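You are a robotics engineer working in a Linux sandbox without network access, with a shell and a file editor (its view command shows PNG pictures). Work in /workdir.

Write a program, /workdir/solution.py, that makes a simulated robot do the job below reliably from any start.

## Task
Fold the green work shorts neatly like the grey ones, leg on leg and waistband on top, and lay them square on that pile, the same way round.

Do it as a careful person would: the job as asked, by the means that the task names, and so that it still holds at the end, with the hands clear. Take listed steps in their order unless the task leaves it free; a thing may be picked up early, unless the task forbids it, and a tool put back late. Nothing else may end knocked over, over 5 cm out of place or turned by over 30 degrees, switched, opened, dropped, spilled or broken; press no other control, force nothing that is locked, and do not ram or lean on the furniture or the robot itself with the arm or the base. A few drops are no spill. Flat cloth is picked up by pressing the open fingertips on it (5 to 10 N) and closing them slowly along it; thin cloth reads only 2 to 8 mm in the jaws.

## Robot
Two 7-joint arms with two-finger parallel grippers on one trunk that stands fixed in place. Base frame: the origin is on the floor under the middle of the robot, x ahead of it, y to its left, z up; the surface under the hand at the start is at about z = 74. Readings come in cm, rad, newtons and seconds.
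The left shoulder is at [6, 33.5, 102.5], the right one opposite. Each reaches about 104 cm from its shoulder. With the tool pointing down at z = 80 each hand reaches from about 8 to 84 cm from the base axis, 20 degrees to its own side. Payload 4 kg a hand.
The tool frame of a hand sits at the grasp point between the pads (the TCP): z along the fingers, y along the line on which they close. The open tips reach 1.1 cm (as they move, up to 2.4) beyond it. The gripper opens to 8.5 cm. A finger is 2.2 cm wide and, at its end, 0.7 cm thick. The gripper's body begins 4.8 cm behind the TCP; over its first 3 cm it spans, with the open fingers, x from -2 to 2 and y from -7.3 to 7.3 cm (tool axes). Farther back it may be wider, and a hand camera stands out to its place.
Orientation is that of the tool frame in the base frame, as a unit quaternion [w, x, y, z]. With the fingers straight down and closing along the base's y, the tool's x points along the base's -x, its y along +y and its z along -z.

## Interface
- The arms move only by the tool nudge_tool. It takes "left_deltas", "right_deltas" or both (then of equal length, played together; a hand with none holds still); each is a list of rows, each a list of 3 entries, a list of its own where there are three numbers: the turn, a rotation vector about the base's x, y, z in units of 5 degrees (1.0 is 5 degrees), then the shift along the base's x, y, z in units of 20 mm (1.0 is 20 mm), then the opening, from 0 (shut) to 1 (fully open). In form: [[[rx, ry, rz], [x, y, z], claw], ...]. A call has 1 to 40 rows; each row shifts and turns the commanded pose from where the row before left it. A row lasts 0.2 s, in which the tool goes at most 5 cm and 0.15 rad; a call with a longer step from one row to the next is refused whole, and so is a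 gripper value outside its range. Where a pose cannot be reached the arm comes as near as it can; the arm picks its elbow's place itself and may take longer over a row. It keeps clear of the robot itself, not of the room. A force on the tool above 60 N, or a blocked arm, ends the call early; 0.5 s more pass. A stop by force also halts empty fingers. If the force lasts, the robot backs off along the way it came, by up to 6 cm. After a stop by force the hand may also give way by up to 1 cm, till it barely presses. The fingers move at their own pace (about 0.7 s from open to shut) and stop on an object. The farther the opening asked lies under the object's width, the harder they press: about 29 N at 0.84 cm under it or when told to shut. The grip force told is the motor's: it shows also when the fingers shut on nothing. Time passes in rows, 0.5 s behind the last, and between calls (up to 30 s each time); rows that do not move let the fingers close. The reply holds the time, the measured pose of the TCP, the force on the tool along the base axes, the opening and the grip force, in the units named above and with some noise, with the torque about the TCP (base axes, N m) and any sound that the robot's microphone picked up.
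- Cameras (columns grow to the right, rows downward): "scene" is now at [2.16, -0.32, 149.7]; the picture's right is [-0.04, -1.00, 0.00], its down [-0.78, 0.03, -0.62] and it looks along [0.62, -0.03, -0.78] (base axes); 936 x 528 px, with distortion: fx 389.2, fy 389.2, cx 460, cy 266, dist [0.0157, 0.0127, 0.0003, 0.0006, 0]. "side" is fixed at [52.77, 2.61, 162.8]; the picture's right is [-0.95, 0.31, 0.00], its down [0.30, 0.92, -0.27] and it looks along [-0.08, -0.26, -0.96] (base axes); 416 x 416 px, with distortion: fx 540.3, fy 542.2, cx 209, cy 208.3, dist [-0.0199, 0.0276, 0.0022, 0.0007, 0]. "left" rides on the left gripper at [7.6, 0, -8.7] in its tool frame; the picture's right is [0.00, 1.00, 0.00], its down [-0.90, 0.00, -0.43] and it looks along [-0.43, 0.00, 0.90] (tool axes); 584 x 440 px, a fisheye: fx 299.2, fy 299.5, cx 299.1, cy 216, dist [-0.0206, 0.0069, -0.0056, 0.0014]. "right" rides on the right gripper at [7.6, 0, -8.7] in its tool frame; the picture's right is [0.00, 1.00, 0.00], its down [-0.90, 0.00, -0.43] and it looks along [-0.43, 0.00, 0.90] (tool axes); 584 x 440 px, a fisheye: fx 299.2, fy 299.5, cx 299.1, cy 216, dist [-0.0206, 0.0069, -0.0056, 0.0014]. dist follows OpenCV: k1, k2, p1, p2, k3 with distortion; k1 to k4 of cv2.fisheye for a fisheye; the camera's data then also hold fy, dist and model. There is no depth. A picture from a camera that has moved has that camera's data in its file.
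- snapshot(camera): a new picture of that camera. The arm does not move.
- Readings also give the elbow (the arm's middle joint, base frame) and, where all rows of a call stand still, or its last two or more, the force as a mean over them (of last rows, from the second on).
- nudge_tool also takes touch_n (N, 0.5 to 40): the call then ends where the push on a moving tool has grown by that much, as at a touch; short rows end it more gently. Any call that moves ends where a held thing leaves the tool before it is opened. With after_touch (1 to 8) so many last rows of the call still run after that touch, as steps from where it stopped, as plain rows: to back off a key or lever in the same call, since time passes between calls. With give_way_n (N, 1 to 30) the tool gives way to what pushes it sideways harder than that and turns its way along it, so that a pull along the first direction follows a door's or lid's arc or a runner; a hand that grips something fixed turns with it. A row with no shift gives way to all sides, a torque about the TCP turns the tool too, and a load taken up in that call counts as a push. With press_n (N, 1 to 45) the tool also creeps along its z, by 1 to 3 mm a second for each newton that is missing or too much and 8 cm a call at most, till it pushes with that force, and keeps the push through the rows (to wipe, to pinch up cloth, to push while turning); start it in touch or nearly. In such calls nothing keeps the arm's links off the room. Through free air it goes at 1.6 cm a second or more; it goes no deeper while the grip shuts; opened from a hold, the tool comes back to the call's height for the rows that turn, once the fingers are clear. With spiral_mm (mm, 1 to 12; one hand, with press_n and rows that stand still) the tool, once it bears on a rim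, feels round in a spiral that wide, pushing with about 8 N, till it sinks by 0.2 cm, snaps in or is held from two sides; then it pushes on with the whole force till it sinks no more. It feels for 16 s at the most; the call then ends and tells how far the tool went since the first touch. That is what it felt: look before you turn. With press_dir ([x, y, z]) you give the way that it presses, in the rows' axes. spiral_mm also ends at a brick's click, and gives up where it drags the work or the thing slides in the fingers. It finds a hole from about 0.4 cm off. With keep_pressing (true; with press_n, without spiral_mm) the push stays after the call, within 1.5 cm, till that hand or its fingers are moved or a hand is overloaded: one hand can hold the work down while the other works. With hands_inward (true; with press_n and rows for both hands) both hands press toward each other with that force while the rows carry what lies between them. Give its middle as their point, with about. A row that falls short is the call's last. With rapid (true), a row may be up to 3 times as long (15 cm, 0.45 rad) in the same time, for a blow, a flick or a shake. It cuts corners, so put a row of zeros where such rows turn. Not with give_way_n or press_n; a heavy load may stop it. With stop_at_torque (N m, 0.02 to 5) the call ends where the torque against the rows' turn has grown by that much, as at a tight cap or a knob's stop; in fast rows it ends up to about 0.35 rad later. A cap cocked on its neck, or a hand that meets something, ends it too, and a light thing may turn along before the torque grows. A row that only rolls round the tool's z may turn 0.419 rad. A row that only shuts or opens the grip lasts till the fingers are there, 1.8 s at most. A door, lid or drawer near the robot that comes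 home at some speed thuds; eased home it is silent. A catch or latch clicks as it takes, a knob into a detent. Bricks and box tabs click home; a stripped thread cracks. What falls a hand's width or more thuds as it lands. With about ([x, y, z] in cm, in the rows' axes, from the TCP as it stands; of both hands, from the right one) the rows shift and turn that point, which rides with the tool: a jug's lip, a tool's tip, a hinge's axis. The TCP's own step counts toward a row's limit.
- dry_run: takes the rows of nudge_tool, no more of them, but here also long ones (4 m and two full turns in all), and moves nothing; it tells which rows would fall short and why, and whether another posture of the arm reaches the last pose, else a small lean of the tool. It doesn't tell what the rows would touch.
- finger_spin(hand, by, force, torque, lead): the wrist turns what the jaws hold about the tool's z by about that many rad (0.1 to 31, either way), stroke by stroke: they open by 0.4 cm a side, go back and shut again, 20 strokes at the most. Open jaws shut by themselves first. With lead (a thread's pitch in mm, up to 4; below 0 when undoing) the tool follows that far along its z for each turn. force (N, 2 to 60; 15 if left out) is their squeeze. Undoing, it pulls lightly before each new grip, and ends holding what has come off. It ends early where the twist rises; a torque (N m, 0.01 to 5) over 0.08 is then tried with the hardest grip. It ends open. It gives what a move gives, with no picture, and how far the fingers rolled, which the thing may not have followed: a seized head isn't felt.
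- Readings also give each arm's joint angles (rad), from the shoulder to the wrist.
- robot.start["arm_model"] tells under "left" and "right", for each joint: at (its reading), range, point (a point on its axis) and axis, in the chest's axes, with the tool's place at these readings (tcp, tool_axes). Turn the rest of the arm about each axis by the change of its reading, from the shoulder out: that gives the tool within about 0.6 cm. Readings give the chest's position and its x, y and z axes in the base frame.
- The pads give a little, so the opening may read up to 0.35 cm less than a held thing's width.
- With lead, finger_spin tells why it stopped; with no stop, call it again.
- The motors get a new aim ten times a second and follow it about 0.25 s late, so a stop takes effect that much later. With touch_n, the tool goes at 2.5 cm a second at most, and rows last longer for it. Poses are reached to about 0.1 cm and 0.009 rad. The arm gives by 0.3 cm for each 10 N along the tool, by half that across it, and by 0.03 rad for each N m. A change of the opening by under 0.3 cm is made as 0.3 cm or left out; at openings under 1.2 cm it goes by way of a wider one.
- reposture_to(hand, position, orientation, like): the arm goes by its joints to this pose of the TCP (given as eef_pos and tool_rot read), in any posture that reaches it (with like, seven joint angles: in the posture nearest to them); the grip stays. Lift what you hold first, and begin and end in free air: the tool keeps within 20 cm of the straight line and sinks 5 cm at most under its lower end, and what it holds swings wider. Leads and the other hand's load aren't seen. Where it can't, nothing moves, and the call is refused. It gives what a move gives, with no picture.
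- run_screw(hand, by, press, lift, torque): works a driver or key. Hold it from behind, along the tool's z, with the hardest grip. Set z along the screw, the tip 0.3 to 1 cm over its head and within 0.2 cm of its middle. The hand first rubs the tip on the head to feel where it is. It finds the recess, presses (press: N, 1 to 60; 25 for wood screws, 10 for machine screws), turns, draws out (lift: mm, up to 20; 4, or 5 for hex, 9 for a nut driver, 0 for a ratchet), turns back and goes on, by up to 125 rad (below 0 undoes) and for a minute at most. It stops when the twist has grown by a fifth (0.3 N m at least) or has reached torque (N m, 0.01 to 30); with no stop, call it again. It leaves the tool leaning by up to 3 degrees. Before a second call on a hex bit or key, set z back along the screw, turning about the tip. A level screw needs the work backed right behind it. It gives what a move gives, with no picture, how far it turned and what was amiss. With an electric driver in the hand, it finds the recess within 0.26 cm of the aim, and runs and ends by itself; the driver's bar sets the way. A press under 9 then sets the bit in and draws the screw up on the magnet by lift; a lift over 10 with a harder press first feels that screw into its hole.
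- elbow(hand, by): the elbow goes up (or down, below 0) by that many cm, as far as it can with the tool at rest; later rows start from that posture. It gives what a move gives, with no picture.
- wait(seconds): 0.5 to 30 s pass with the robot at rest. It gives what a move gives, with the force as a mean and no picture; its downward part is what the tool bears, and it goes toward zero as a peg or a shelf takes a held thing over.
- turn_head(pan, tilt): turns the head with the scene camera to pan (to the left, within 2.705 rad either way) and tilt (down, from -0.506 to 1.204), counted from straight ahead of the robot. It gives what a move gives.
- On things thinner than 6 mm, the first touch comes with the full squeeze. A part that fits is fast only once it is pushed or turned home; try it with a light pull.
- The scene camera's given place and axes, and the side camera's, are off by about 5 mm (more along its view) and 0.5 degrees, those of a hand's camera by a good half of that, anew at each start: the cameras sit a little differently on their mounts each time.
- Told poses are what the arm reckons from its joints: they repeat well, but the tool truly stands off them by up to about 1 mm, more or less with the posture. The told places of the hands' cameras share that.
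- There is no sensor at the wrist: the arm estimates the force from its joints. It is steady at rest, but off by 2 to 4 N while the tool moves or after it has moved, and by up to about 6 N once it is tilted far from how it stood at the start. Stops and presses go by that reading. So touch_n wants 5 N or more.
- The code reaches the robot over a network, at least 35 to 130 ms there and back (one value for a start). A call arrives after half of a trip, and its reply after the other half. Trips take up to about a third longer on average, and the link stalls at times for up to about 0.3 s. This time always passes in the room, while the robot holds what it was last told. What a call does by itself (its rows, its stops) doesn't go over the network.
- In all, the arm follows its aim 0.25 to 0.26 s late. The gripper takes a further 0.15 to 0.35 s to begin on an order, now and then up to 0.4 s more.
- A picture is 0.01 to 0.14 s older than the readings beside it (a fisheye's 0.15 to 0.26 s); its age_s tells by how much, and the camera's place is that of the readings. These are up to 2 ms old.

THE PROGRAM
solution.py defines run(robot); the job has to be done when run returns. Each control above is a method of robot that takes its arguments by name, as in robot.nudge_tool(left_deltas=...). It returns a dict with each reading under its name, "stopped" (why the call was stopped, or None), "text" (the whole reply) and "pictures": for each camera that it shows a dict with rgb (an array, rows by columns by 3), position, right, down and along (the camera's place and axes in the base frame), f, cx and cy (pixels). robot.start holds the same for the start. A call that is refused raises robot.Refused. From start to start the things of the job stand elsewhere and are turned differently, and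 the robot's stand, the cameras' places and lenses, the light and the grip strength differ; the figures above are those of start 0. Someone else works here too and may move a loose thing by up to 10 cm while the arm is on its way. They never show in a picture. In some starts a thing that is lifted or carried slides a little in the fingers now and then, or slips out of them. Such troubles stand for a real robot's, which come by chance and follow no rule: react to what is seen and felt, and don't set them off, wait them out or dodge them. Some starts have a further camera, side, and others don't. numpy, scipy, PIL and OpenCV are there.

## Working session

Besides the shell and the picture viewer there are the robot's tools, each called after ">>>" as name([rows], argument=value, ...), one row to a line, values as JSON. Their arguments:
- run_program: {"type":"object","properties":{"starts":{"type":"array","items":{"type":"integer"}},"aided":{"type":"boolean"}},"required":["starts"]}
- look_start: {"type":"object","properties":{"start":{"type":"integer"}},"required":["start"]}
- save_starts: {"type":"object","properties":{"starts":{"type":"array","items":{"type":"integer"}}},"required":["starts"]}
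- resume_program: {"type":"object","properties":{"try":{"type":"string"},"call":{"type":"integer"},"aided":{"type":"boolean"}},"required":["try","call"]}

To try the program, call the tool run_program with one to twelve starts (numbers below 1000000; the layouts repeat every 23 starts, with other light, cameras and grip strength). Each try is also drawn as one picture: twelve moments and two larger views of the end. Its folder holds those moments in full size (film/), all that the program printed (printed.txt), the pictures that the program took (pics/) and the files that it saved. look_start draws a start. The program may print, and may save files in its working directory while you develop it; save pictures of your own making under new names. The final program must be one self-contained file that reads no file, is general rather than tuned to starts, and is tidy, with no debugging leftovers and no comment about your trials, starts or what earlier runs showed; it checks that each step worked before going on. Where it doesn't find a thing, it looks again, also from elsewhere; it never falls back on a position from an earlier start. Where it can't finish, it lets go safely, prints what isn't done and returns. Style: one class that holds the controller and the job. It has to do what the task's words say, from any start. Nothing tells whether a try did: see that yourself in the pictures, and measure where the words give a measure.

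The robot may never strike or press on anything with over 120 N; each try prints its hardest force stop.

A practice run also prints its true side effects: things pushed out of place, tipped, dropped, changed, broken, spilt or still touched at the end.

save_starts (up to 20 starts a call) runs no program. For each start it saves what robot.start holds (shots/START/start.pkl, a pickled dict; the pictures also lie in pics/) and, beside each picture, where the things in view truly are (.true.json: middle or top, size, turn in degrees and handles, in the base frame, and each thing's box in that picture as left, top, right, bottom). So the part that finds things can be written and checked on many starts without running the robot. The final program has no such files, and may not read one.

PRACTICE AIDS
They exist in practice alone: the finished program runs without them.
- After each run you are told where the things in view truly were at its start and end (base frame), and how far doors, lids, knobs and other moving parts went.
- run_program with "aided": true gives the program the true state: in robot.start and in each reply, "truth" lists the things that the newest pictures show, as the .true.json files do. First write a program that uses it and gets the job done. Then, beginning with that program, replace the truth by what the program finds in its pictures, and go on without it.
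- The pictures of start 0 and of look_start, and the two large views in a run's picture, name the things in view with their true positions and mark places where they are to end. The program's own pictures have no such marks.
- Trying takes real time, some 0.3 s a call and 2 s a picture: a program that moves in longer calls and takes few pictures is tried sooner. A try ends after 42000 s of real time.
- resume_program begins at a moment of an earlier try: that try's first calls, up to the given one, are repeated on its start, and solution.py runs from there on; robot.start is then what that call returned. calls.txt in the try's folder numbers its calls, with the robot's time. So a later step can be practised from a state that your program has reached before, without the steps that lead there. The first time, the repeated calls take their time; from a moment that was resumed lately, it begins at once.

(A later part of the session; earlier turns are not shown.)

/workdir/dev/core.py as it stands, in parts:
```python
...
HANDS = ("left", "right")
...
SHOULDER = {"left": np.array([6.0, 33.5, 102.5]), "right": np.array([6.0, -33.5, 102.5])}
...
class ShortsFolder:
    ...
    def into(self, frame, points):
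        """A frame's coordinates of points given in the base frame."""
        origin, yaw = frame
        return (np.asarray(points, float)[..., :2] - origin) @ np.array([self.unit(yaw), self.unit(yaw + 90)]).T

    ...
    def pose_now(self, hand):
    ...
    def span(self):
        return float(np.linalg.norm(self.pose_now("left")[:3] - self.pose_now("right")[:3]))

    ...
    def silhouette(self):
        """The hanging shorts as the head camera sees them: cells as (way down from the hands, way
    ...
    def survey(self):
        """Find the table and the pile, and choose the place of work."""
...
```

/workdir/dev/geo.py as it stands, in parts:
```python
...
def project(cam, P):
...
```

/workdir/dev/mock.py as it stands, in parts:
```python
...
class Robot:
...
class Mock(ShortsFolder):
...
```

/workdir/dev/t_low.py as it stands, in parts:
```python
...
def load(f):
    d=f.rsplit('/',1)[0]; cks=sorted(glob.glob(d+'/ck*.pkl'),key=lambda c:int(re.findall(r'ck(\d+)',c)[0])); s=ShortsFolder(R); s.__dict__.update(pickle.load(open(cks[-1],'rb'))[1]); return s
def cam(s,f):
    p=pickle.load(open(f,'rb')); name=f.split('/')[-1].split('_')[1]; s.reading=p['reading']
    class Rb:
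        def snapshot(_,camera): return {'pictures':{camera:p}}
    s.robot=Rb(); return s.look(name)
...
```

```bash
cd /workdir; cat dev/mock.py dev/t_gap.py dev/t_low.py dev/top.py dev/raw.py dev/grips.py
```

```text
"""kinematic mock: python dev/mock.py [layouts]"""
import sys,pickle,traceback,numpy as np,cv2
sys.path.insert(0,'/workdir/dev')
from scipy.spatial.transform import Rotation as Rot
import core
from core import *
T=pickle.load(open('/workdir/dev/tables.pkl','rb'))
class Robot:
    class Refused(Exception): pass
    def __init__(s,n):
        s.start=pickle.load(open(f'/workdir/shots/{n}/start.pkl','rb')); s.st={k:v for k,v in s.start.items() if k!='pictures'}; s.st['stopped']=None; s.t=0; s.warn={}; s.c=None; s.limit=None
    def nudge_tool(s,**k):
        st=dict(s.st); st['stopped']=None
        H=[h for h in HANDS if h+'_deltas' in k]; n=len(k[H[0]+'_deltas']); assert 1<=n<=40 and all(len(k[h+'_deltas'])==n for h in H)
        for i in range(n):
            for h in H:
                r,d,g=k[h+'_deltas'][i]; r=np.radians(np.array(r)*5); d=np.array(d)*2
                if np.linalg.norm(r)>.15 or np.linalg.norm(d)>5 or not 0<=g<=1: raise s.Refused(f'{r} {d} {g}')
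                q=st[h+'_tool_rot']; R=Rot.from_rotvec(r)*Rot.from_quat([*q[1:],q[0]]); q=R.as_quat()
                st[h+'_tool_rot']=[q[3],*q[:3]]; st[h+'_eef_pos']=p=np.array(st[h+'_eef_pos'])+d; st[h+'_finger_gap']=max(.4,g*8.5)
                w=p-30.95*R.apply([0,0,1])-SHOULDER[h]; sp=np.linalg.norm(w)
                up=np.degrees(np.arcsin(w[2]/sp)+np.arccos(np.clip((sp**2+42**2-31.4**2)/(2*sp*42),-1,1)))
                rel=abs(s.c.wrap(s.c.heading[h]-s.c.away(h,p)))
                for name,v,lim in (('far',sp,73.0),('steep',up,88),('near',-sp,-25),('body',-np.hypot(*p[:2]),-20)):
                    if v>lim: key=(s.c.step_name,h[0],name); s.warn[key]=max(s.warn.get(key,-99),round(v))
            s.t+=.2
            old=s.c.reading; s.c.reading=st; gp=s.c.gap_between({h:s.c.pose_now(h) for h in HANDS}); s.c.reading=old
            if gp<17: key=(s.c.step_name,'gap'); s.warn[key]=min(s.warn.get(key,99),round(gp))
            if 'touch_n' in k and s.limit and np.linalg.norm(st['left_eef_pos']-st['right_eef_pos'])>s.limit: st['stopped']='touch'; break
        s.t+=.6; s.st=st; return st
    def reposture_to(s,**k): return s.st
    def turn_head(s,**k): s.t+=1; return s.st
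    def snapshot(s,camera): return {'pictures':s.start['pictures']}
class Mock(ShortsFolder):
    step_name=''
    def find_table(s,c): s.table,s.table_width=T[s.n]; return True
    def poly(s,P):
        corner=P.min(0)-20; m=np.zeros(tuple(np.int32((np.ptp(P,axis=0)+40)/CELL)),np.uint8); cv2.fillPoly(m,[np.int32((P-corner)/CELL)[:,::-1]],1)
        m,o=s.largest(m); cells=corner+np.argwhere(m)*CELL
        d=cv2.distanceTransform(m,cv2.DIST_L2,5)-cv2.distanceTransform(1-m,cv2.DIST_L2,5)
        return dict(corner=corner,cells=cells,cover=cells,edge=corner+o*CELL,area=len(cells)*CELL**2,depth=cv2.GaussianBlur(d*CELL,(0,0),1.))
    def flat(s,u): return (s.out_of(s.work,[u+17.8,27.8]),s.work[1]-90+14)
    def shape_of(s,camera,colour,centre,radius,height): return s.poly(SHAPES(s,colour))
    def silhouette(s):
        if s.step_name in('take_lowest','hand_over'): return np.array([[65,0.]])
        if s.step_name=='lay_on_pile': return np.array([[d,a] for d in np.arange(0,24,.5) for a in np.arange(-14,14,.5)])
        if 'take_apex' in s.seq: return np.array([[50,13],[20,-13.],[0 if s.span()>40 else 10,0]]+[[20,0]]*6600)
        return np.array([[44,13],[20,-13.],[15,0]])
    def hang(s,*a): r=super().hang(*a); s.place=r[0]; s.notes.append(('hang',r[0])); return r
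    def note(s,*v):
        s.notes.append(v)
    def do(s,step):
        s.step_name=step.__name__; s.seq.append(s.step_name)
        if len(s.seq)>40: return None
        try: return step()
        except RuntimeError as e: s.robot.warn['FAIL '+s.step_name]=str(e); raise SystemExit
exec(open('/workdir/dev/mock_shapes.py').read())
if __name__=='__main__':
  for n in [int(a) for a in sys.argv[1:]] or range(23):
    r=Robot(n); c=Mock(r); r.c=c; c.n=n; c.notes=[]; c.seq=[]
    try: c.run()
    except SystemExit: pass
    print(n,f't={r.t:.0f}',c.seq[-1],*[np.round(np.hstack(v[1:4])).astype(int).tolist() for v in c.notes if v[0] in SHOW],*[f"{'.'.join(k) if isinstance(k,tuple) else k}={v}" for k,v in r.warn.items()])
import sys; sys.path.insert(0,'/workdir/dev')
from mock import *
np.set_printoptions(suppress=True,precision=0,linewidth=200)
om=Mock.move
def mv(s,paths,**k):
    if s.step_name in sys.argv[1].split(','):
        P={h:np.atleast_2d(paths[h]) if h in paths else None for h in HANDS}; n=len([p for p in P.values() if p is not None][0])
        for i in range(n):
            q={h:P[h][i] if P[h] is not None else s.pose_now(h) for h in HANDS}
            print(s.step_name[:8],*[f"{q[h]} w{q[h][:3]-33.35*s.axis_of(q[h])}" for h in HANDS],round(s.gap_between(q)))
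    om(s,paths,**k)
Mock.move=mv
for n in map(int,sys.argv[2:]):
    print('#',n); r=Robot(n); c=Mock(r); r.c=c; c.n=n; c.notes=[]; c.seq=[]; c.run()
import sys,pickle,glob,re; sys.path.insert(0,'/workdir/dev')
from core import *
class R: start=pickle.load(open("/workdir/shots/0/start.pkl","rb"))
def load(f):
    d=f.rsplit('/',1)[0]; cks=sorted(glob.glob(d+'/ck*.pkl'),key=lambda c:int(re.findall(r'ck(\d+)',c)[0])); s=ShortsFolder(R); s.__dict__.update(pickle.load(open(cks[-1],'rb'))[1]); return s
def cam(s,f):
    p=pickle.load(open(f,'rb')); name=f.split('/')[-1].split('_')[1]; s.reading=p['reading']
    class Rb:
        def snapshot(_,camera): return {'pictures':{camera:p}}
    s.robot=Rb(); return s.look(name)
if __name__=='__main__':
  for f in sorted(g for a in sys.argv[1:] for g in glob.glob(f'runs/{a}/p*_left_fold_legs.pkl')):
    k=int(re.findall(r'/p(\d+)_',f)[0]); g=f.replace(f'p{k:02d}_left',f'p{k+1:02d}_right')
    try:
        s=load(f); corners={h:s.out_of(s.crease,CORNER[h]) for h in HANDS}
        sh={h:s.shape_of(cam(s,x),'green',corners[h],30,TABLE+.6) for h,x in zip(HANDS,(f,g))}
        w,hm=(s.tip_of(sh[h],near=corners[h],within=9)[0] for h in HANDS); leg=s.leg_between(w,hm)
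        D=lambda h,P:np.round(s.depth_in(sh[h],s.out_of(leg,P)),1).tolist()
        print(f[5:22],f'{np.linalg.norm(w-hm):.1f}','waist',D('left',[[0,o] for o in(16,12,8,4)]),'hem',D('right',[[45.5,o] for o in (26,22,18,14,10)]),'seam',D('left',LEG[2:4]),D('right',LEG[4:6]))
    except Exception as e: print(f,repr(e))
import sys,pickle,glob; sys.path.insert(0,'/workdir/dev')
import os; os.path.exists("/workdir/out/a.png") and os.remove("/workdir/out/a.png")
from geo import *
# top.py cols res x0 x1 y0 y1 files(pkl)...   prefix 'r:' = raw picture
cols=int(sys.argv[1]); res=float(sys.argv[2]); x0,x1,y0,y1=map(float,sys.argv[3:7]); ims=[]
H,W=len(np.arange(x1,x0,-res)),len(np.arange(y1,y0,-res))
for f in sys.argv[7:]:
    raw=f.startswith('r:'); f=f[2:] if raw else f
    g=sorted(glob.glob(f))
    if not g: ims.append(np.zeros((H,W,3),np.uint8)); continue
    f=g[-1]; p=pickle.load(open(f,'rb')); t=p.get('truth') or {}
    if raw:
        im=p['rgb'][:,:,::-1].copy()
        if 'own_corners' in t:
            for k,u in enumerate(project(p,t['own_corners'])): cv2.circle(im,tuple(np.int32(u)),4,(0,0,255) if k<2 else (255,0,0),1)
        h,w=im.shape[:2]; ww=min(w,int(h*W/H)); im=cv2.resize(im[:,(w-ww)//2:(w+ww)//2],(W,H),interpolation=cv2.INTER_AREA)
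    else:
        im=ortho(p,x0,x1,y0,y1,74.5,res)[:,:,::-1].copy()
        for k,c in enumerate(t.get('own_corners',[])): cv2.circle(im,(int((y1-c[1])/res),int((x1-c[0])/res)),4,(0,0,255) if k<2 else (255,0,0),1)
    im=np.clip(im*(150/max(60,np.percentile(im,75))),0,255).astype(np.uint8)
    cv2.putText(im,f.replace('runs/','').replace('.pkl','').replace('start',''),(3,12),0,.42,(0,0,255),1); ims.append(im)
while len(ims)%cols: ims.append(ims[0]*0)
cv2.imwrite('/workdir/out/a.png',np.vstack([np.hstack(ims[i:i+cols]) for i in range(0,len(ims),cols)]))
"""raw.py cols scale files"""
import sys,pickle,glob; sys.path.insert(0,'/workdir/dev')
from geo import *
cols=int(sys.argv[1]); s=float(sys.argv[2]); ims=[]
for g in sys.argv[3:]:
  for f in sorted(glob.glob(g))[-1:]:
    p=pickle.load(open(f,'rb')); im=p['rgb'][:,:,::-1].copy()
    for k,q in enumerate(project(p,(p.get('truth') or {}).get('own_corners',np.zeros((0,3))))): cv2.circle(im,tuple(np.int32(q)),3,(0,0,255) if k<2 else (255,0,0),1)
    im=im[:290,72:512] if im.shape[1]==584 else im[120:410,250:690]
    im=cv2.resize(im,None,fx=s,fy=s,interpolation=cv2.INTER_CUBIC if s>1 else cv2.INTER_AREA); im=np.clip(im*(200/max(60,np.percentile(im,80))),0,255).astype(np.uint8)
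    cv2.putText(im,f[5:-4].replace('start',''),(3,12),0,.42,(0,0,255),1); ims.append(im)
while len(ims)%cols: ims.append(ims[0]*0)
cv2.imwrite('/workdir/out/a.png',np.vstack([np.hstack(ims[i:i+cols]) for i in range(0,len(ims),cols)]))
import pickle,glob,sys,numpy as np
from scipy.spatial.transform import Rotation as R
for f in sorted(sum([glob.glob(g) for g in sys.argv[1:]],[])):
    p=pickle.load(open(f,'rb')); t=p.get('truth') or {}; r=p.get('reading')
    if 'own_corners' not in t or not r: continue
    C=np.array(t['own_corners']); s=f[5:-4].replace('start','').replace('_scene','')
    for h in('left','right'):
        q=r[h+'_tool_rot']; M=R.from_quat([*q[1:],q[0]]); tip=np.array(r[h+'_eef_pos'])+M.apply([0,0,2.4])
        d=np.linalg.norm(C-tip,axis=1); k=d.argmin()
        s+=f"  {h[0]}:{'HHWW'[k]}{k} d={d[k]:.1f} tool={np.round(M.inv().apply(C[k]-tip),1).tolist()} g={r[h+'_finger_gap']}"
    print(s)
```

```bash
cd /workdir; cp -r dev/src dev/src_v3; cat dev/mock_shapes.py; cat > dev/t_lay.py <<'E'
import sys; sys.path.insert(0,'/workdir/dev')
from mock import *
np.set_printoptions(suppress=True,precision=0,linewidth=200)
for n in range(23):
    r=Robot(n); c=Mock(r); r.c=c; c.n=n; c.notes=[]; c.seq=[]; c.survey()
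    print(n,'yaw %.0f'%c.table[1],'base',c.into(c.table,[0,0]),'L',c.into(c.table,SHOULDER['left']),'R',c.into(c.table,SHOULDER['right']),'work',c.into(c.table,c.work[0]),'crease',c.into(c.table,c.crease[0]),c.crease[1]-c.table[1],'pile-L %.0f'%np.linalg.norm(c.pile['frame'][0]-SHOULDER['left'][:2]))
E
python dev/t_lay.py
```

```text
SHOW=('work','hang','middle','swing')
def SHAPES(s,colour):
    n=s.step_name; W=lambda P:s.out_of(s.work,np.array(P,float))
    PK=np.array([[0,0],[26.4,0],[26.4,-18.5],[20,-20],[20,-29.6],[0,-27.6]])
    if colour=='grey' or n in('check_pile','lay_on_pile'): return s.out_of((s.out_of(s.table,[10.7,-60]),s.table[1]+1),PK)
    if n=='take_corner': return s.out_of(s.table,np.array([[15,-22],[15,-40],[33,-42],[33,-30],[40,-25],[33,-22.]]))
    if n=='take_lowest': a,b=s.place; k=SIDE[list(s.held)[-1]]; return W([[8,24*k],[a+2,20*k],[a+2,b+4*k],[a,b-4*k],[a-10,b+6*k]])
    if n=='take_apex':
        e=s.into(s.work,s.pose_now('left'))[0]; return W([[e,23],s.into(s.work,s.apex),[e,-35]])
    return s.out_of((s.out_of(s.crease,[-3,22.75]),s.crease[1]-87),LEG)
_bar=Mock.bar
def bar(s,frame,ahead,aside,height,*a):
    if height==123: s.apex=s.out_of(frame,[40,-13])
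    return _bar(s,frame,ahead,aside,height,*a)
Mock.bar=bar
0 yaw 6 base [-34. -20.] L [-24.  13.] R [-31. -54.] work [ 12. -34.] crease [ 12. -34.] 6.0 pile-L 81
1 yaw 0 base [-26. -17.] L [-20.  17.] R [-20. -50.] work [ 14. -35.] crease [ 15. -35.] 12.0 pile-L 83
2 yaw -3 base [-21.  -9.] L [-16.  25.] R [-13. -42.] work [ 14. -36.] crease [ 20. -36.] 20.0 pile-L 89
3 yaw 3 base [-31. -25.] L [-23.   8.] R [-27. -59.] work [ 12. -34.] crease [ 12. -34.] 6.0 pile-L 76
4 yaw 9 base [-25. -32.] L [-13.   1.] R [-24. -66.] work [ 14. -34.] crease [ 23. -34.] 6.0 pile-L 65
5 yaw 33 base [-49. -23.] L [-25.   1.] R [-62. -55.] work [  7. -32.] crease [  7. -32.] 0.0 pile-L 71
6 yaw -12 base [-36. -42.] L [-37.  -8.] R [-23. -74.] work [  9. -33.] crease [  9. -33.] 2.0 pile-L 71
7 yaw 10 base [-32. -19.] L [-20.  13.] R [-32. -53.] work [ 12. -34.] crease [ 12. -34.] 6.0 pile-L 79
8 yaw -9 base [-32.  -2.] L [-31.  32.] R [-20. -35.] work [ 13. -34.] crease [ 13. -34.] 20.0 pile-L 101
9 yaw 13 base [-29. -17.] L [-16.  14.] R [-31. -51.] work [ 13. -34.] crease [ 13. -34.] 6.0 pile-L 79
10 yaw 12 base [-30.  -5.] L [-17.  27.] R [-31. -39.] work [ 11. -34.] crease [ 11. -34.] 6.0 pile-L 91
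11 yaw 7 base [-20. -19.] L [-10.  13.] R [-18. -53.] work [ 14. -34.] crease [ 21. -34.] 6.0 pile-L 76
12 yaw 9 base [-33. -21.] L [-22.  11.] R [-33. -55.] work [ 11. -33.] crease [ 11. -33.] 4.0 pile-L 78
13 yaw 5 base [-26. -29.] L [-17.   4.] R [-23. -62.] work [ 14. -34.] crease [ 19. -34.] 6.0 pile-L 70
14 yaw -1 base [-20. -16.] L [-14.  18.] R [-13. -49.] work [ 14. -35.] crease [ 22. -35.] 14.0 pile-L 81
15 yaw -3 base [-30. -33.] L [-26.   0.] R [-22. -67.] work [ 14. -34.] crease [ 14. -34.] 6.0 pile-L 71
16 yaw 0 base [-19. -36.] L [-13.  -3.] R [-13. -70.] work [ 14. -33.] crease [ 23. -33.] 2.0 pile-L 62
17 yaw -9 base [-30. -35.] L [-30.  -1.] R [-19. -67.] work [ 13. -34.] crease [ 13. -34.] 6.0 pile-L 71
18 yaw 35 base [-38. -16.] L [-14.   8.] R [-53. -47.] work [ 10. -33.] crease [ 10. -33.] 0.0 pile-L 73
19 yaw -13 base [-30. -13.] L [-32.  21.] R [-17. -45.] work [ 14. -36.] crease [ 14. -36.] 20.0 pile-L 91
20 yaw -6 base [-31. -16.] L [-29.  18.] R [-22. -48.] work [ 14. -36.] crease [ 15. -36.] 20.0 pile-L 88
21 yaw -14 base [-31. -19.] L [-33.  14.] R [-17. -51.] work [ 14. -35.] crease [ 14. -35.] 18.0 pile-L 87
22 yaw -3 base [-27.  -6.] L [-23.  28.] R [-19. -39.] work [ 14. -35.] crease [ 15. -35.] 18.0 pile-L 94
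```

```bash
cd /workdir; cat dev/sil.py; ls runs/064_start8; ls runs | tail -40 | tr '\n' ' '
```

```text
import sys,pickle,glob; sys.path.insert(0,'/workdir/dev')
import os; os.path.exists("/workdir/out/a.png") and os.remove("/workdir/out/a.png")
from core import *
class R: start=pickle.load(open("/workdir/shots/0/start.pkl","rb"))
ims=[]
for f in [g for a in sys.argv[1:] for g in sorted(glob.glob(a))]:
    p=pickle.load(open(f,'rb')); s=ShortsFolder(R); s.reading=p['reading']; s.heading={'left':0,'right':0}
    tips=np.array([s.pose_now(h)[:3] for h in HANDS]); m=tips.mean(0); ac=s.bearing(tips[0]-tips[1])
    down,aside=np.meshgrid(np.arange(-8,62,.35),np.arange(36,-36,-.35),indexing='ij'); pts=m+np.dstack([aside[...,None]*s.unit(ac),-down])
    im=s.sample(p,p['rgb'],pts)[:,:,::-1]; im=np.clip(im*(150/max(60,np.percentile(im,75))),0,255).astype(np.uint8).copy()
    k,_=s.largest(s.sample(p,s.colours(p)['green'],pts)>.5); k=k>0
    mid=k&(abs(aside)<4); sag=down[mid].min() if mid.any() else 99
    cv2.putText(im,f.replace('runs/','').replace('start','')[:11]+f' s{s.span():.0f} g{sag:.0f} a{k.sum()*.1225:.0f}',(2,10),0,.38,(0,0,255),1); ims.append(im)
cols=min(7,len(ims)) if len(ims)<=7 or len(ims)>14 else (len(ims)+1)//2
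while len(ims)%cols: ims.append(ims[0]*0)
cv2.imwrite('/workdir/out/a.png',np.vstack([np.hstack(ims[i:i+cols]) for i in range(0,len(ims),cols)]))
calls.txt
ck0.pkl
ck103.pkl
ck107.pkl
ck121.pkl
ck127.pkl
ck134.pkl
ck145.pkl
ck157.pkl
ck16.pkl
ck161.pkl
ck177.pkl
ck28.pkl
ck32.pkl
ck40.pkl
ck41.pkl
ck5.pkl
ck53.pkl
ck59.pkl
ck69.pkl
ck75.pkl
ck91.pkl
film
film.png
log.txt
p01_scene_survey.pkl
p02_right_survey.pkl
p03_scene_take_corner.pkl
p04_left_take_corner.pkl
p05_left_take_corner.pkl
p06_scene_take_lowest.pkl
p07_scene_take_lowest.pkl
p08_right_take_lowest.pkl
p09_scene_stretch.pkl
p10_scene_take_lowest.pkl
p11_scene_take_lowest.pkl
p12_scene_take_lowest.pkl
p13_scene_take_lowest.pkl
p14_left_take_lowest.pkl
p15_scene_stretch.pkl
p16_scene_stretch.pkl
p17_scene_take_apex.pkl
p18_right_take_apex.pkl
p19_scene_stretch.pkl
p20_scene_stretch.pkl
p21_scene_hand_over.pkl
p22_scene_hand_over.pkl
p23_left_hand_over.pkl
p24_scene_take_lowest.pkl
p25_scene_take_lowest.pkl
p26_right_take_lowest.pkl
p27_scene_stretch.pkl
p28_scene_take_lowest.pkl
p29_scene_take_lowest.pkl
p30_left_take_lowest.pkl
p31_scene_stretch.pkl
p32_scene_stretch.pkl
p33_scene_put_down.pkl
p34_scene_take_corner.pkl
p35_left_take_corner.pkl
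p36_left_take_corner.pkl
p37_scene_take_lowest.pkl
p38_scene_take_lowest.pkl
p39_right_take_lowest.pkl
p40_scene_stretch.pkl
p41_scene_hand_over.pkl
p42_scene_hand_over.pkl
p43_left_hand_over.pkl
pics
printed.txt
solution.py
043_start1 043_start11 043_start17 043_start5 044_start1 045_start1 046_start1 047_start1 048_start1 049_start1 050_start1 051_start1 052_start1 053_start1 054_start1 055_start1 056_start1 057_start16 057_start22 057_start5 057_start8 060_start16 060_start22 060_start5 060_start8 061_start16 062_start16 063_start16 064_start0 064_start18 064_start19 064_start2 064_start22 064_start3 064_start4 064_start5 064_start6 064_start7 064_start8 064_start9 
```

```bash
cd /workdir; python - <<'E'
import pickle,cv2,numpy as np,sys
sys.path.insert(0,'dev')
from geo import *
ims=[]
for f in ['8/p06_scene_take_lowest','8/p07_scene_take_lowest','8/p11_scene_take_lowest','8/p25_scene_take_lowest','8/p29_scene_take_lowest','8/p38_scene_take_lowest']:
    p=pickle.load(open('runs/064_start'+f+'.pkl','rb')); im=p['rgb'][:,:,::-1].copy()
    for k,q in enumerate(project(p,p['truth']['own_corners'])): cv2.circle(im,tuple(np.int32(q)),3,(0,0,255) if k<2 else (255,0,0),1)
    im=im[40:420,220:720].copy(); cv2.putText(im,f,(3,12),0,.45,(0,0,255),1); ims.append(im)
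cv2.imwrite('out/a.png',np.vstack([np.hstack(ims[:3]),np.hstack(ims[3:])]))
E
```

```text
(no output)
```

View /workdir/out/a.png

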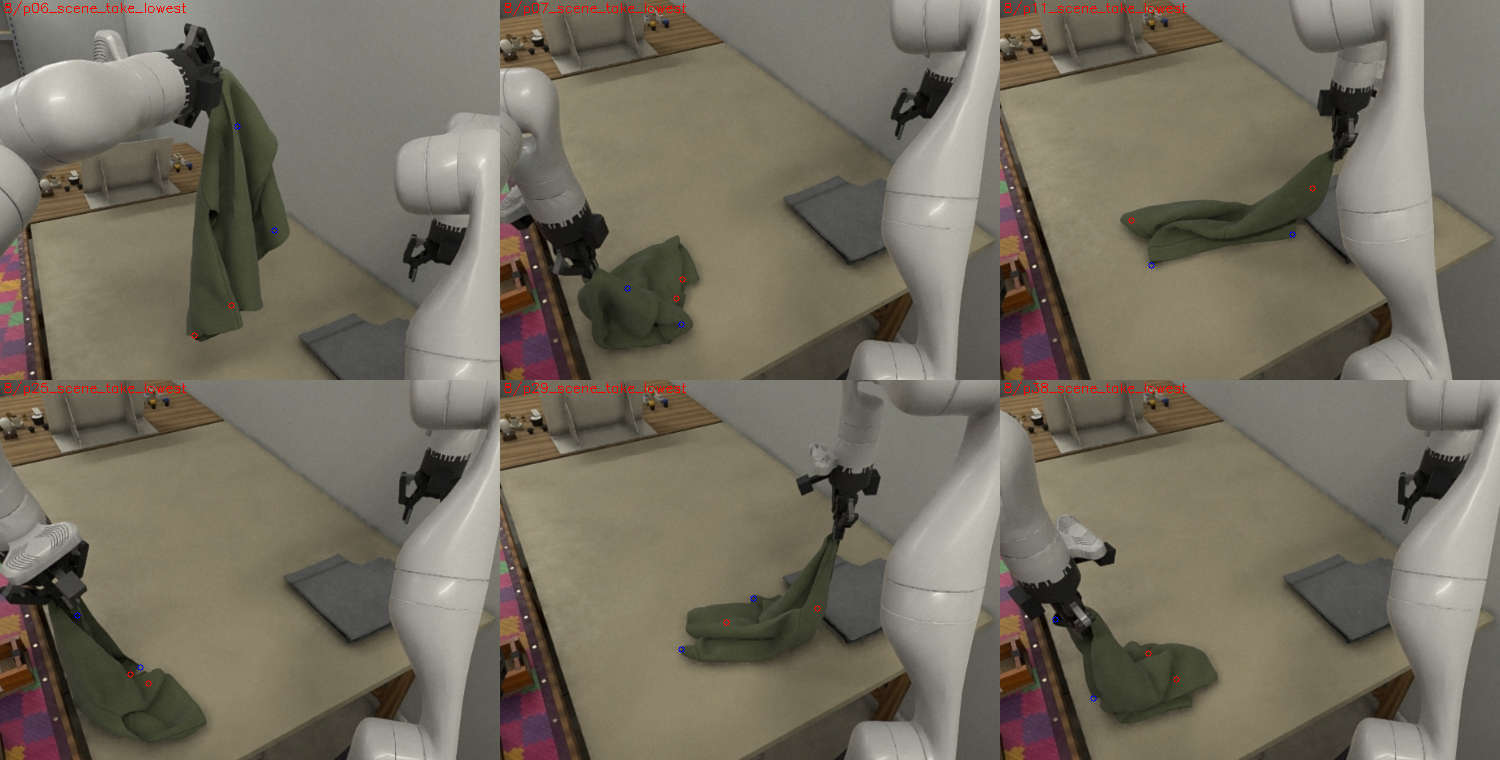

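```bash
cd /workdir; cat > dev/t_cls.py <<'E'
import sys; sys.path.insert(0,'/workdir/dev')
from t_low import *
rows=[]
for f in sorted(g for a in sys.argv[1:] for g in glob.glob(f'runs/{a}/p*_scene_stretch.pkl')):
    try:
        s=load(f); p=pickle.load(open(f,'rb')); cam(s,f); s.held={'left':0,'right':0}; s.turn_head=lambda p:None
        c=s.silhouette()
    except Exception as e: continue
    lab=''
    if p['truth']:
        C=np.array(p['truth']['own_corners']); k=[]; dd=[]
        for h in HANDS:
            d=np.linalg.norm(C-s.pose_now(h)[:3],axis=1); k.append(d.argmin()); dd.append(d.min())
        lab={(3,0):'seam',(2,1):'seam',(0,3):'seamR',(1,2):'seamR',(3,1):'diag',(2,0):'diag',(1,3):'diagR',(0,2):'diagR',(0,1):'HH',(1,0):'HH'}.get(tuple(k),'other')
        if max(dd)>9: lab='x'+lab
        lab=f'{lab:7s} {dd[0]:4.0f} {dd[1]:4.0f}'
    deep=c[c[:,0]>32]; D=lambda a:c[abs(c[:,1]-a)<2,0].max(initial=0)
    rows.append(f"{'n' if s.span()<44 else 'w'} {lab} span {s.span():.0f} sag {c[abs(c[:,1])<4,0].min(initial=50):5.1f} L {D(13):4.0f} M {D(0):4.0f} R {D(-13):4.0f} max {c[:,0].max():4.0f} at {c[c[:,0].argmax(),1]:4.0f} cen {deep[:,1].mean() if len(deep) else 0:5.1f} a {len(c)/4:5.0f} {f[5:21]}")
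print('\n'.join(sorted(rows)))
E
python dev/t_cls.py '057*' '060*' '064*'
```

```text
n HH         2    1 span 43 sag  21.0 L   41 M   44 R   40 max   44 at   -1 cen   2.6 a  1040 064_start7/p13_s
n HH         9    1 span 43 sag  14.5 L   40 M   48 R   34 max   48 at   -8 cen   1.9 a  1308 064_start0/p20_s
n diag       0    2 span 43 sag  14.0 L   46 M   48 R   26 max   48 at    3 cen   9.0 a  1269 064_start5/p09_s
n diag       1    1 span 43 sag  13.0 L   50 M   29 R   27 max   52 at    9 cen  13.0 a  1300 064_start4/p09_s
n diag       1    1 span 43 sag  14.0 L   46 M   28 R   24 max   50 at   24 cen  14.8 a  1272 064_start7/p17_s
n diag       1    1 span 43 sag  16.0 L   49 M   48 R   26 max   49 at   11 cen  11.0 a  1152 064_start22/p09_
n diag       1    2 span 43 sag  11.5 L   47 M   50 R   27 max   50 at   -1 cen   9.5 a  1284 060_start22/p09_
n diag       1    2 span 43 sag  12.0 L   50 M   49 R   28 max   51 at    8 cen  10.4 a  1366 064_start2/p09_s
n diag       1    2 span 43 sag  13.0 L   47 M   48 R   28 max   49 at    3 cen   9.6 a  1310 060_start5/p09_s
n diag       1    3 span 43 sag  15.0 L   52 M   30 R   31 max   52 at   10 cen  11.7 a  1354 060_start16/p09_
n diag       2    1 span 43 sag   8.5 L   38 M   30 R   23 max   47 at   22 cen  18.4 a  1068 064_start22/p36_
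n diag       2    1 span 43 sag   9.5 L   54 M   59 R   32 max   59 at   -2 cen   8.4 a  1649 057_start8/p13_s
n diag       2    1 span 43 sag  11.5 L   46 M   43 R   18 max   46 at   20 cen  13.8 a  1206 064_start0/p25_s
n diag       2    1 span 43 sag  12.5 L   48 M   47 R   26 max   48 at   10 cen  12.3 a  1256 064_start18/p09_
n diag       2    1 span 43 sag  13.0 L   51 M   48 R   26 max   51 at   11 cen  12.7 a  1286 064_start19/p09_
n diag       2    2 span 43 sag  13.0 L   46 M   28 R   21 max   48 at    4 cen  13.8 a  1192 060_start22/p34_
n diag       2    2 span 43 sag  14.0 L   46 M   46 R   24 max   46 at   -0 cen   9.7 a  1273 060_start5/p30_s
n diag       2    2 span 43 sag  14.0 L   46 M   46 R   26 max   47 at    2 cen  11.2 a  1267 060_start5/p22_s
n diag       2    3 span 43 sag  14.0 L   48 M   34 R   28 max   48 at   15 cen  12.6 a  1294 060_start5/p14_s
n diag       2    5 span 43 sag   7.5 L   47 M   45 R   23 max   48 at   18 cen   9.3 a  1268 064_start6/p09_s
n diag       2    6 span 43 sag   8.0 L   48 M   46 R   24 max   48 at    6 cen   7.2 a  1306 064_start3/p09_s
n diag       3    2 span 43 sag  13.0 L   46 M   44 R   24 max   46 at   10 cen  10.3 a  1138 064_start5/p17_s
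n diag       4    2 span 43 sag   9.5 L   43 M   28 R   24 max   43 at   14 cen  15.6 a  1275 064_start0/p13_s
n diagR      0    4 span 43 sag   2.5 L   20 M   22 R   42 max   42 at  -14 cen -13.2 a  1180 064_start22/p29_
n diagR      4    2 span 43 sag  11.5 L   16 M   44 R   46 max   47 at  -22 cen -11.8 a  1017 064_start8/p19_s
n seam       0    2 span 43 sag  -1.0 L   23 M   58 R   20 max   62 at   -6 cen  -1.0 a  1352 064_start5/p13_s
n seam       0    2 span 43 sag  -2.5 L   53 M   56 R   21 max   56 at   -2 cen   4.2 a  1456 064_start9/p13_s
n seam       1    1 span 43 sag   0.0 L   52 M   52 R   18 max   54 at   -6 cen   5.3 a  1476 060_start16/p13_
n seam       1    1 span 43 sag  -0.5 L   52 M   54 R   20 max   58 at   -4 cen   6.3 a  1573 064_start4/p13_s
n seam       1    1 span 43 sag  -1.0 L   51 M   53 R   19 max   53 at   -2 cen   6.0 a  1423 064_start18/p13_
n seam       1    1 span 43 sag  -2.0 L   54 M   56 R   22 max   56 at    5 cen   7.9 a  1636 064_start7/p21_s
n seam       1    2 span 43 sag   0.0 L   53 M   49 R   22 max   53 at   12 cen  10.8 a  1457 064_start19/p13_
n seam       1    2 span 43 sag   0.5 L   48 M   57 R   20 max   57 at   -2 cen   8.8 a  1465 064_start6/p13_s
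n seam       1    2 span 43 sag  -1.0 L   54 M   54 R   22 max   54 at   10 cen   8.4 a  1518 064_start2/p14_s
n seam       1    2 span 43 sag  -1.5 L   52 M   54 R   21 max   54 at   -1 cen   7.5 a  1586 060_start22/p14_
n seam       1    3 span 43 sag  -1.0 L   54 M   52 R   21 max   54 at   10 cen   7.0 a  1561 064_start22/p14_
n seam       2    1 span 43 sag   0.5 L   50 M   58 R   21 max   58 at   -2 cen  11.4 a  1750 064_start19/p22_
n seam       2    1 span 43 sag  -0.5 L   48 M   58 R   20 max   58 at   -1 cen   8.0 a  1522 064_start3/p13_s
n seam       2    1 span 43 sag  -0.5 L   56 M   64 R   20 max   64 at   -2 cen   8.6 a  1990 064_start2/p23_s
n seam       2    1 span 43 sag  -2.0 L   53 M   57 R   22 max   57 at    1 cen   8.0 a  1509 064_start0/p29_s
n seam       2    2 span 42 sag  -1.5 L   46 M   50 R   20 max   54 at   -4 cen   8.2 a  1708 060_start22/p38_
n seam       2    2 span 43 sag   1.5 L   56 M   59 R   24 max   59 at   -1 cen   8.8 a  1670 064_start3/p22_s
n seam       2    3 span 43 sag  -1.5 L   50 M   52 R   20 max   58 at    6 cen   5.6 a  1269 057_start8/p18_s
n seam       3    1 span 43 sag  -0.5 L   54 M   56 R   24 max   56 at   -0 cen   3.7 a  1451 064_start5/p21_s
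n seam       3    2 span 43 sag   4.0 L   56 M   60 R   24 max   60 at   -2 cen   9.6 a  1796 064_start19/p33_
n xHH        4   10 span 43 sag  11.5 L   44 M   40 R   36 max   44 at   13 cen   1.0 a  1406 064_start8/p15_s
n xHH       24    2 span 43 sag   6.5 L   46 M   40 R   31 max   46 at   10 cen   5.9 a  1427 060_start22/p55_
n xHH       25    2 span 43 sag   7.0 L   42 M   38 R   26 max   43 at    8 cen   5.6 a  1265 060_start22/p29_
n xdiag      0   11 span 43 sag   9.5 L   46 M   44 R   25 max   46 at   10 cen   7.9 a  1261 064_start9/p09_s
n xdiag      2   19 span 43 sag   6.5 L   40 M   35 R   14 max   40 at    8 cen   7.0 a   963 064_start18/p38_
n xdiag      2   21 span 43 sag   3.0 L   27 M   30 R   26 max   33 at    6 cen   6.4 a  1097 064_start8/p27_s
n xdiag      2   21 span 43 sag   9.5 L   37 M   36 R   23 max   40 at    8 cen   6.4 a  1100 064_start8/p31_s
n xdiag     13    1 span 43 sag   4.0 L   32 M   29 R   16 max   34 at    6 cen   7.4 a   867 064_start7/p09_s
n xdiag     13    9 span 43 sag   0.5 L   40 M   31 R   22 max   43 at   16 cen  15.2 a  1154 064_start8/p09_s
n xdiag     15   17 span 41 sag  -1.5 L   22 M   30 R   18 max   30 at   -0 cen   0.0 a   928 064_start18/p33_
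n xseam      3   21 span 43 sag   0.0 L   31 M   40 R   45 max   45 at  -12 cen  -4.8 a  1338 064_start8/p40_s
n xseam     15    2 span 43 sag   1.5 L   13 M   14 R    8 max   14 at   -5 cen   0.0 a   450 064_start18/p28_
w HH         2    1 span 55 sag  16.5 L   42 M   43 R   42 max   43 at   -2 cen   2.6 a  1369 064_start7/p14_s
w diag       0    2 span 55 sag   8.0 L   46 M   42 R   22 max   46 at   15 cen   7.9 a  1372 064_start5/p10_s
w diag       0    2 span 56 sag   8.0 L   46 M   42 R   22 max   46 at   16 cen   8.8 a  1432 060_start5/p10_s
w diag       1    1 span 55 sag   8.5 L   46 M   44 R   24 max   48 at   20 cen  12.7 a  1430 064_start4/p10_s
w diag       1    1 span 55 sag   9.5 L   44 M   40 R   20 max   48 at   20 cen  13.7 a  1222 064_start7/p18_s
w diag       1    1 span 55 sag  10.5 L   44 M   42 R   24 max   44 at   18 cen  11.1 a  1304 064_start22/p10_
w diag       1    2 span 54 sag   8.5 L   46 M   44 R   24 max   47 at   20 cen  10.5 a  1516 064_start2/p10_s
w diag       1    2 span 56 sag   8.0 L   46 M   42 R   22 max   46 at   18 cen  10.9 a  1378 060_start22/p10_
w diag       1    2 span 56 sag   8.5 L   47 M   43 R   26 max   49 at   20 cen  12.5 a  1547 060_start16/p10_
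w diag       2    1 span 51 sag   6.5 L   38 M   27 R   22 max   45 at   24 cen  19.5 a  1267 064_start22/p37_
w diag       2    1 span 53 sag   8.0 L   44 M   39 R   16 max   45 at   16 cen  12.0 a  1237 064_start0/p26_s
w diag       2    1 span 54 sag   8.0 L   45 M   42 R   22 max   46 at   16 cen  11.7 a  1358 064_start18/p10_
w diag       2    1 span 55 sag   8.5 L   45 M   42 R   23 max   48 at   20 cen  12.7 a  1422 064_start19/p10_
w diag       2    1 span 56 sag  11.0 L   46 M   50 R   24 max   53 at   17 cen   8.1 a  1640 057_start8/p14_s
w diag       2    2 span 56 sag   7.0 L   46 M   40 R   20 max   46 at   14 cen   8.2 a  1440 060_start5/p31_s
w diag       2    2 span 56 sag   8.0 L   44 M   41 R   20 max   46 at   16 cen  10.7 a  1434 060_start5/p23_s
w diag       2    2 span 56 sag   9.5 L   44 M   41 R   18 max   47 at   19 cen  12.9 a  1232 060_start22/p35_
w diag       2    4 span 56 sag   9.0 L   45 M   42 R   24 max   48 at   20 cen  12.9 a  1464 060_start5/p15_s
w diag       2    6 span 49 sag   5.5 L   47 M   42 R   22 max   48 at   16 cen   8.9 a  1349 064_start6/p10_s
w diag       2    6 span 50 sag   5.0 L   46 M   44 R   22 max   46 at   12 cen   6.7 a  1378 064_start3/p10_s
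w diag       3    2 span 55 sag   8.0 L   44 M   40 R   20 max   46 at   18 cen  11.0 a  1324 064_start5/p18_s
w diag       4    2 span 52 sag   7.0 L   38 M   26 R   22 max   38 at   27 cen  17.8 a  1356 064_start0/p14_s
w diagR      4    2 span 54 sag   4.5 L   16 M   38 R   45 max   46 at  -18 cen -10.0 a  1242 064_start8/p20_s
w xHH        4   10 span 54 sag   6.5 L   40 M   36 R   33 max   40 at   13 cen   4.3 a  1533 064_start8/p16_s
w xHH        9    1 span 55 sag   9.0 L   37 M   42 R   38 max   44 at  -10 cen   1.2 a  1490 064_start0/p21_s
w xHH       25    2 span 55 sag   1.0 L   34 M   32 R   16 max   34 at    8 cen   9.7 a  1155 060_start22/p30_
w xdiag      0   11 span 51 sag   6.0 L   45 M   41 R   23 max   45 at   14 cen   7.4 a  1378 064_start9/p10_s
w xdiag      2   19 span 48 sag   3.5 L   32 M   36 R   28 max   38 at    5 cen   5.3 a   994 064_start18/p39_
w xdiag      2   21 span 51 sag   2.5 L   28 M   32 R   28 max   36 at    3 cen   4.2 a  1266 064_start8/p32_s
```

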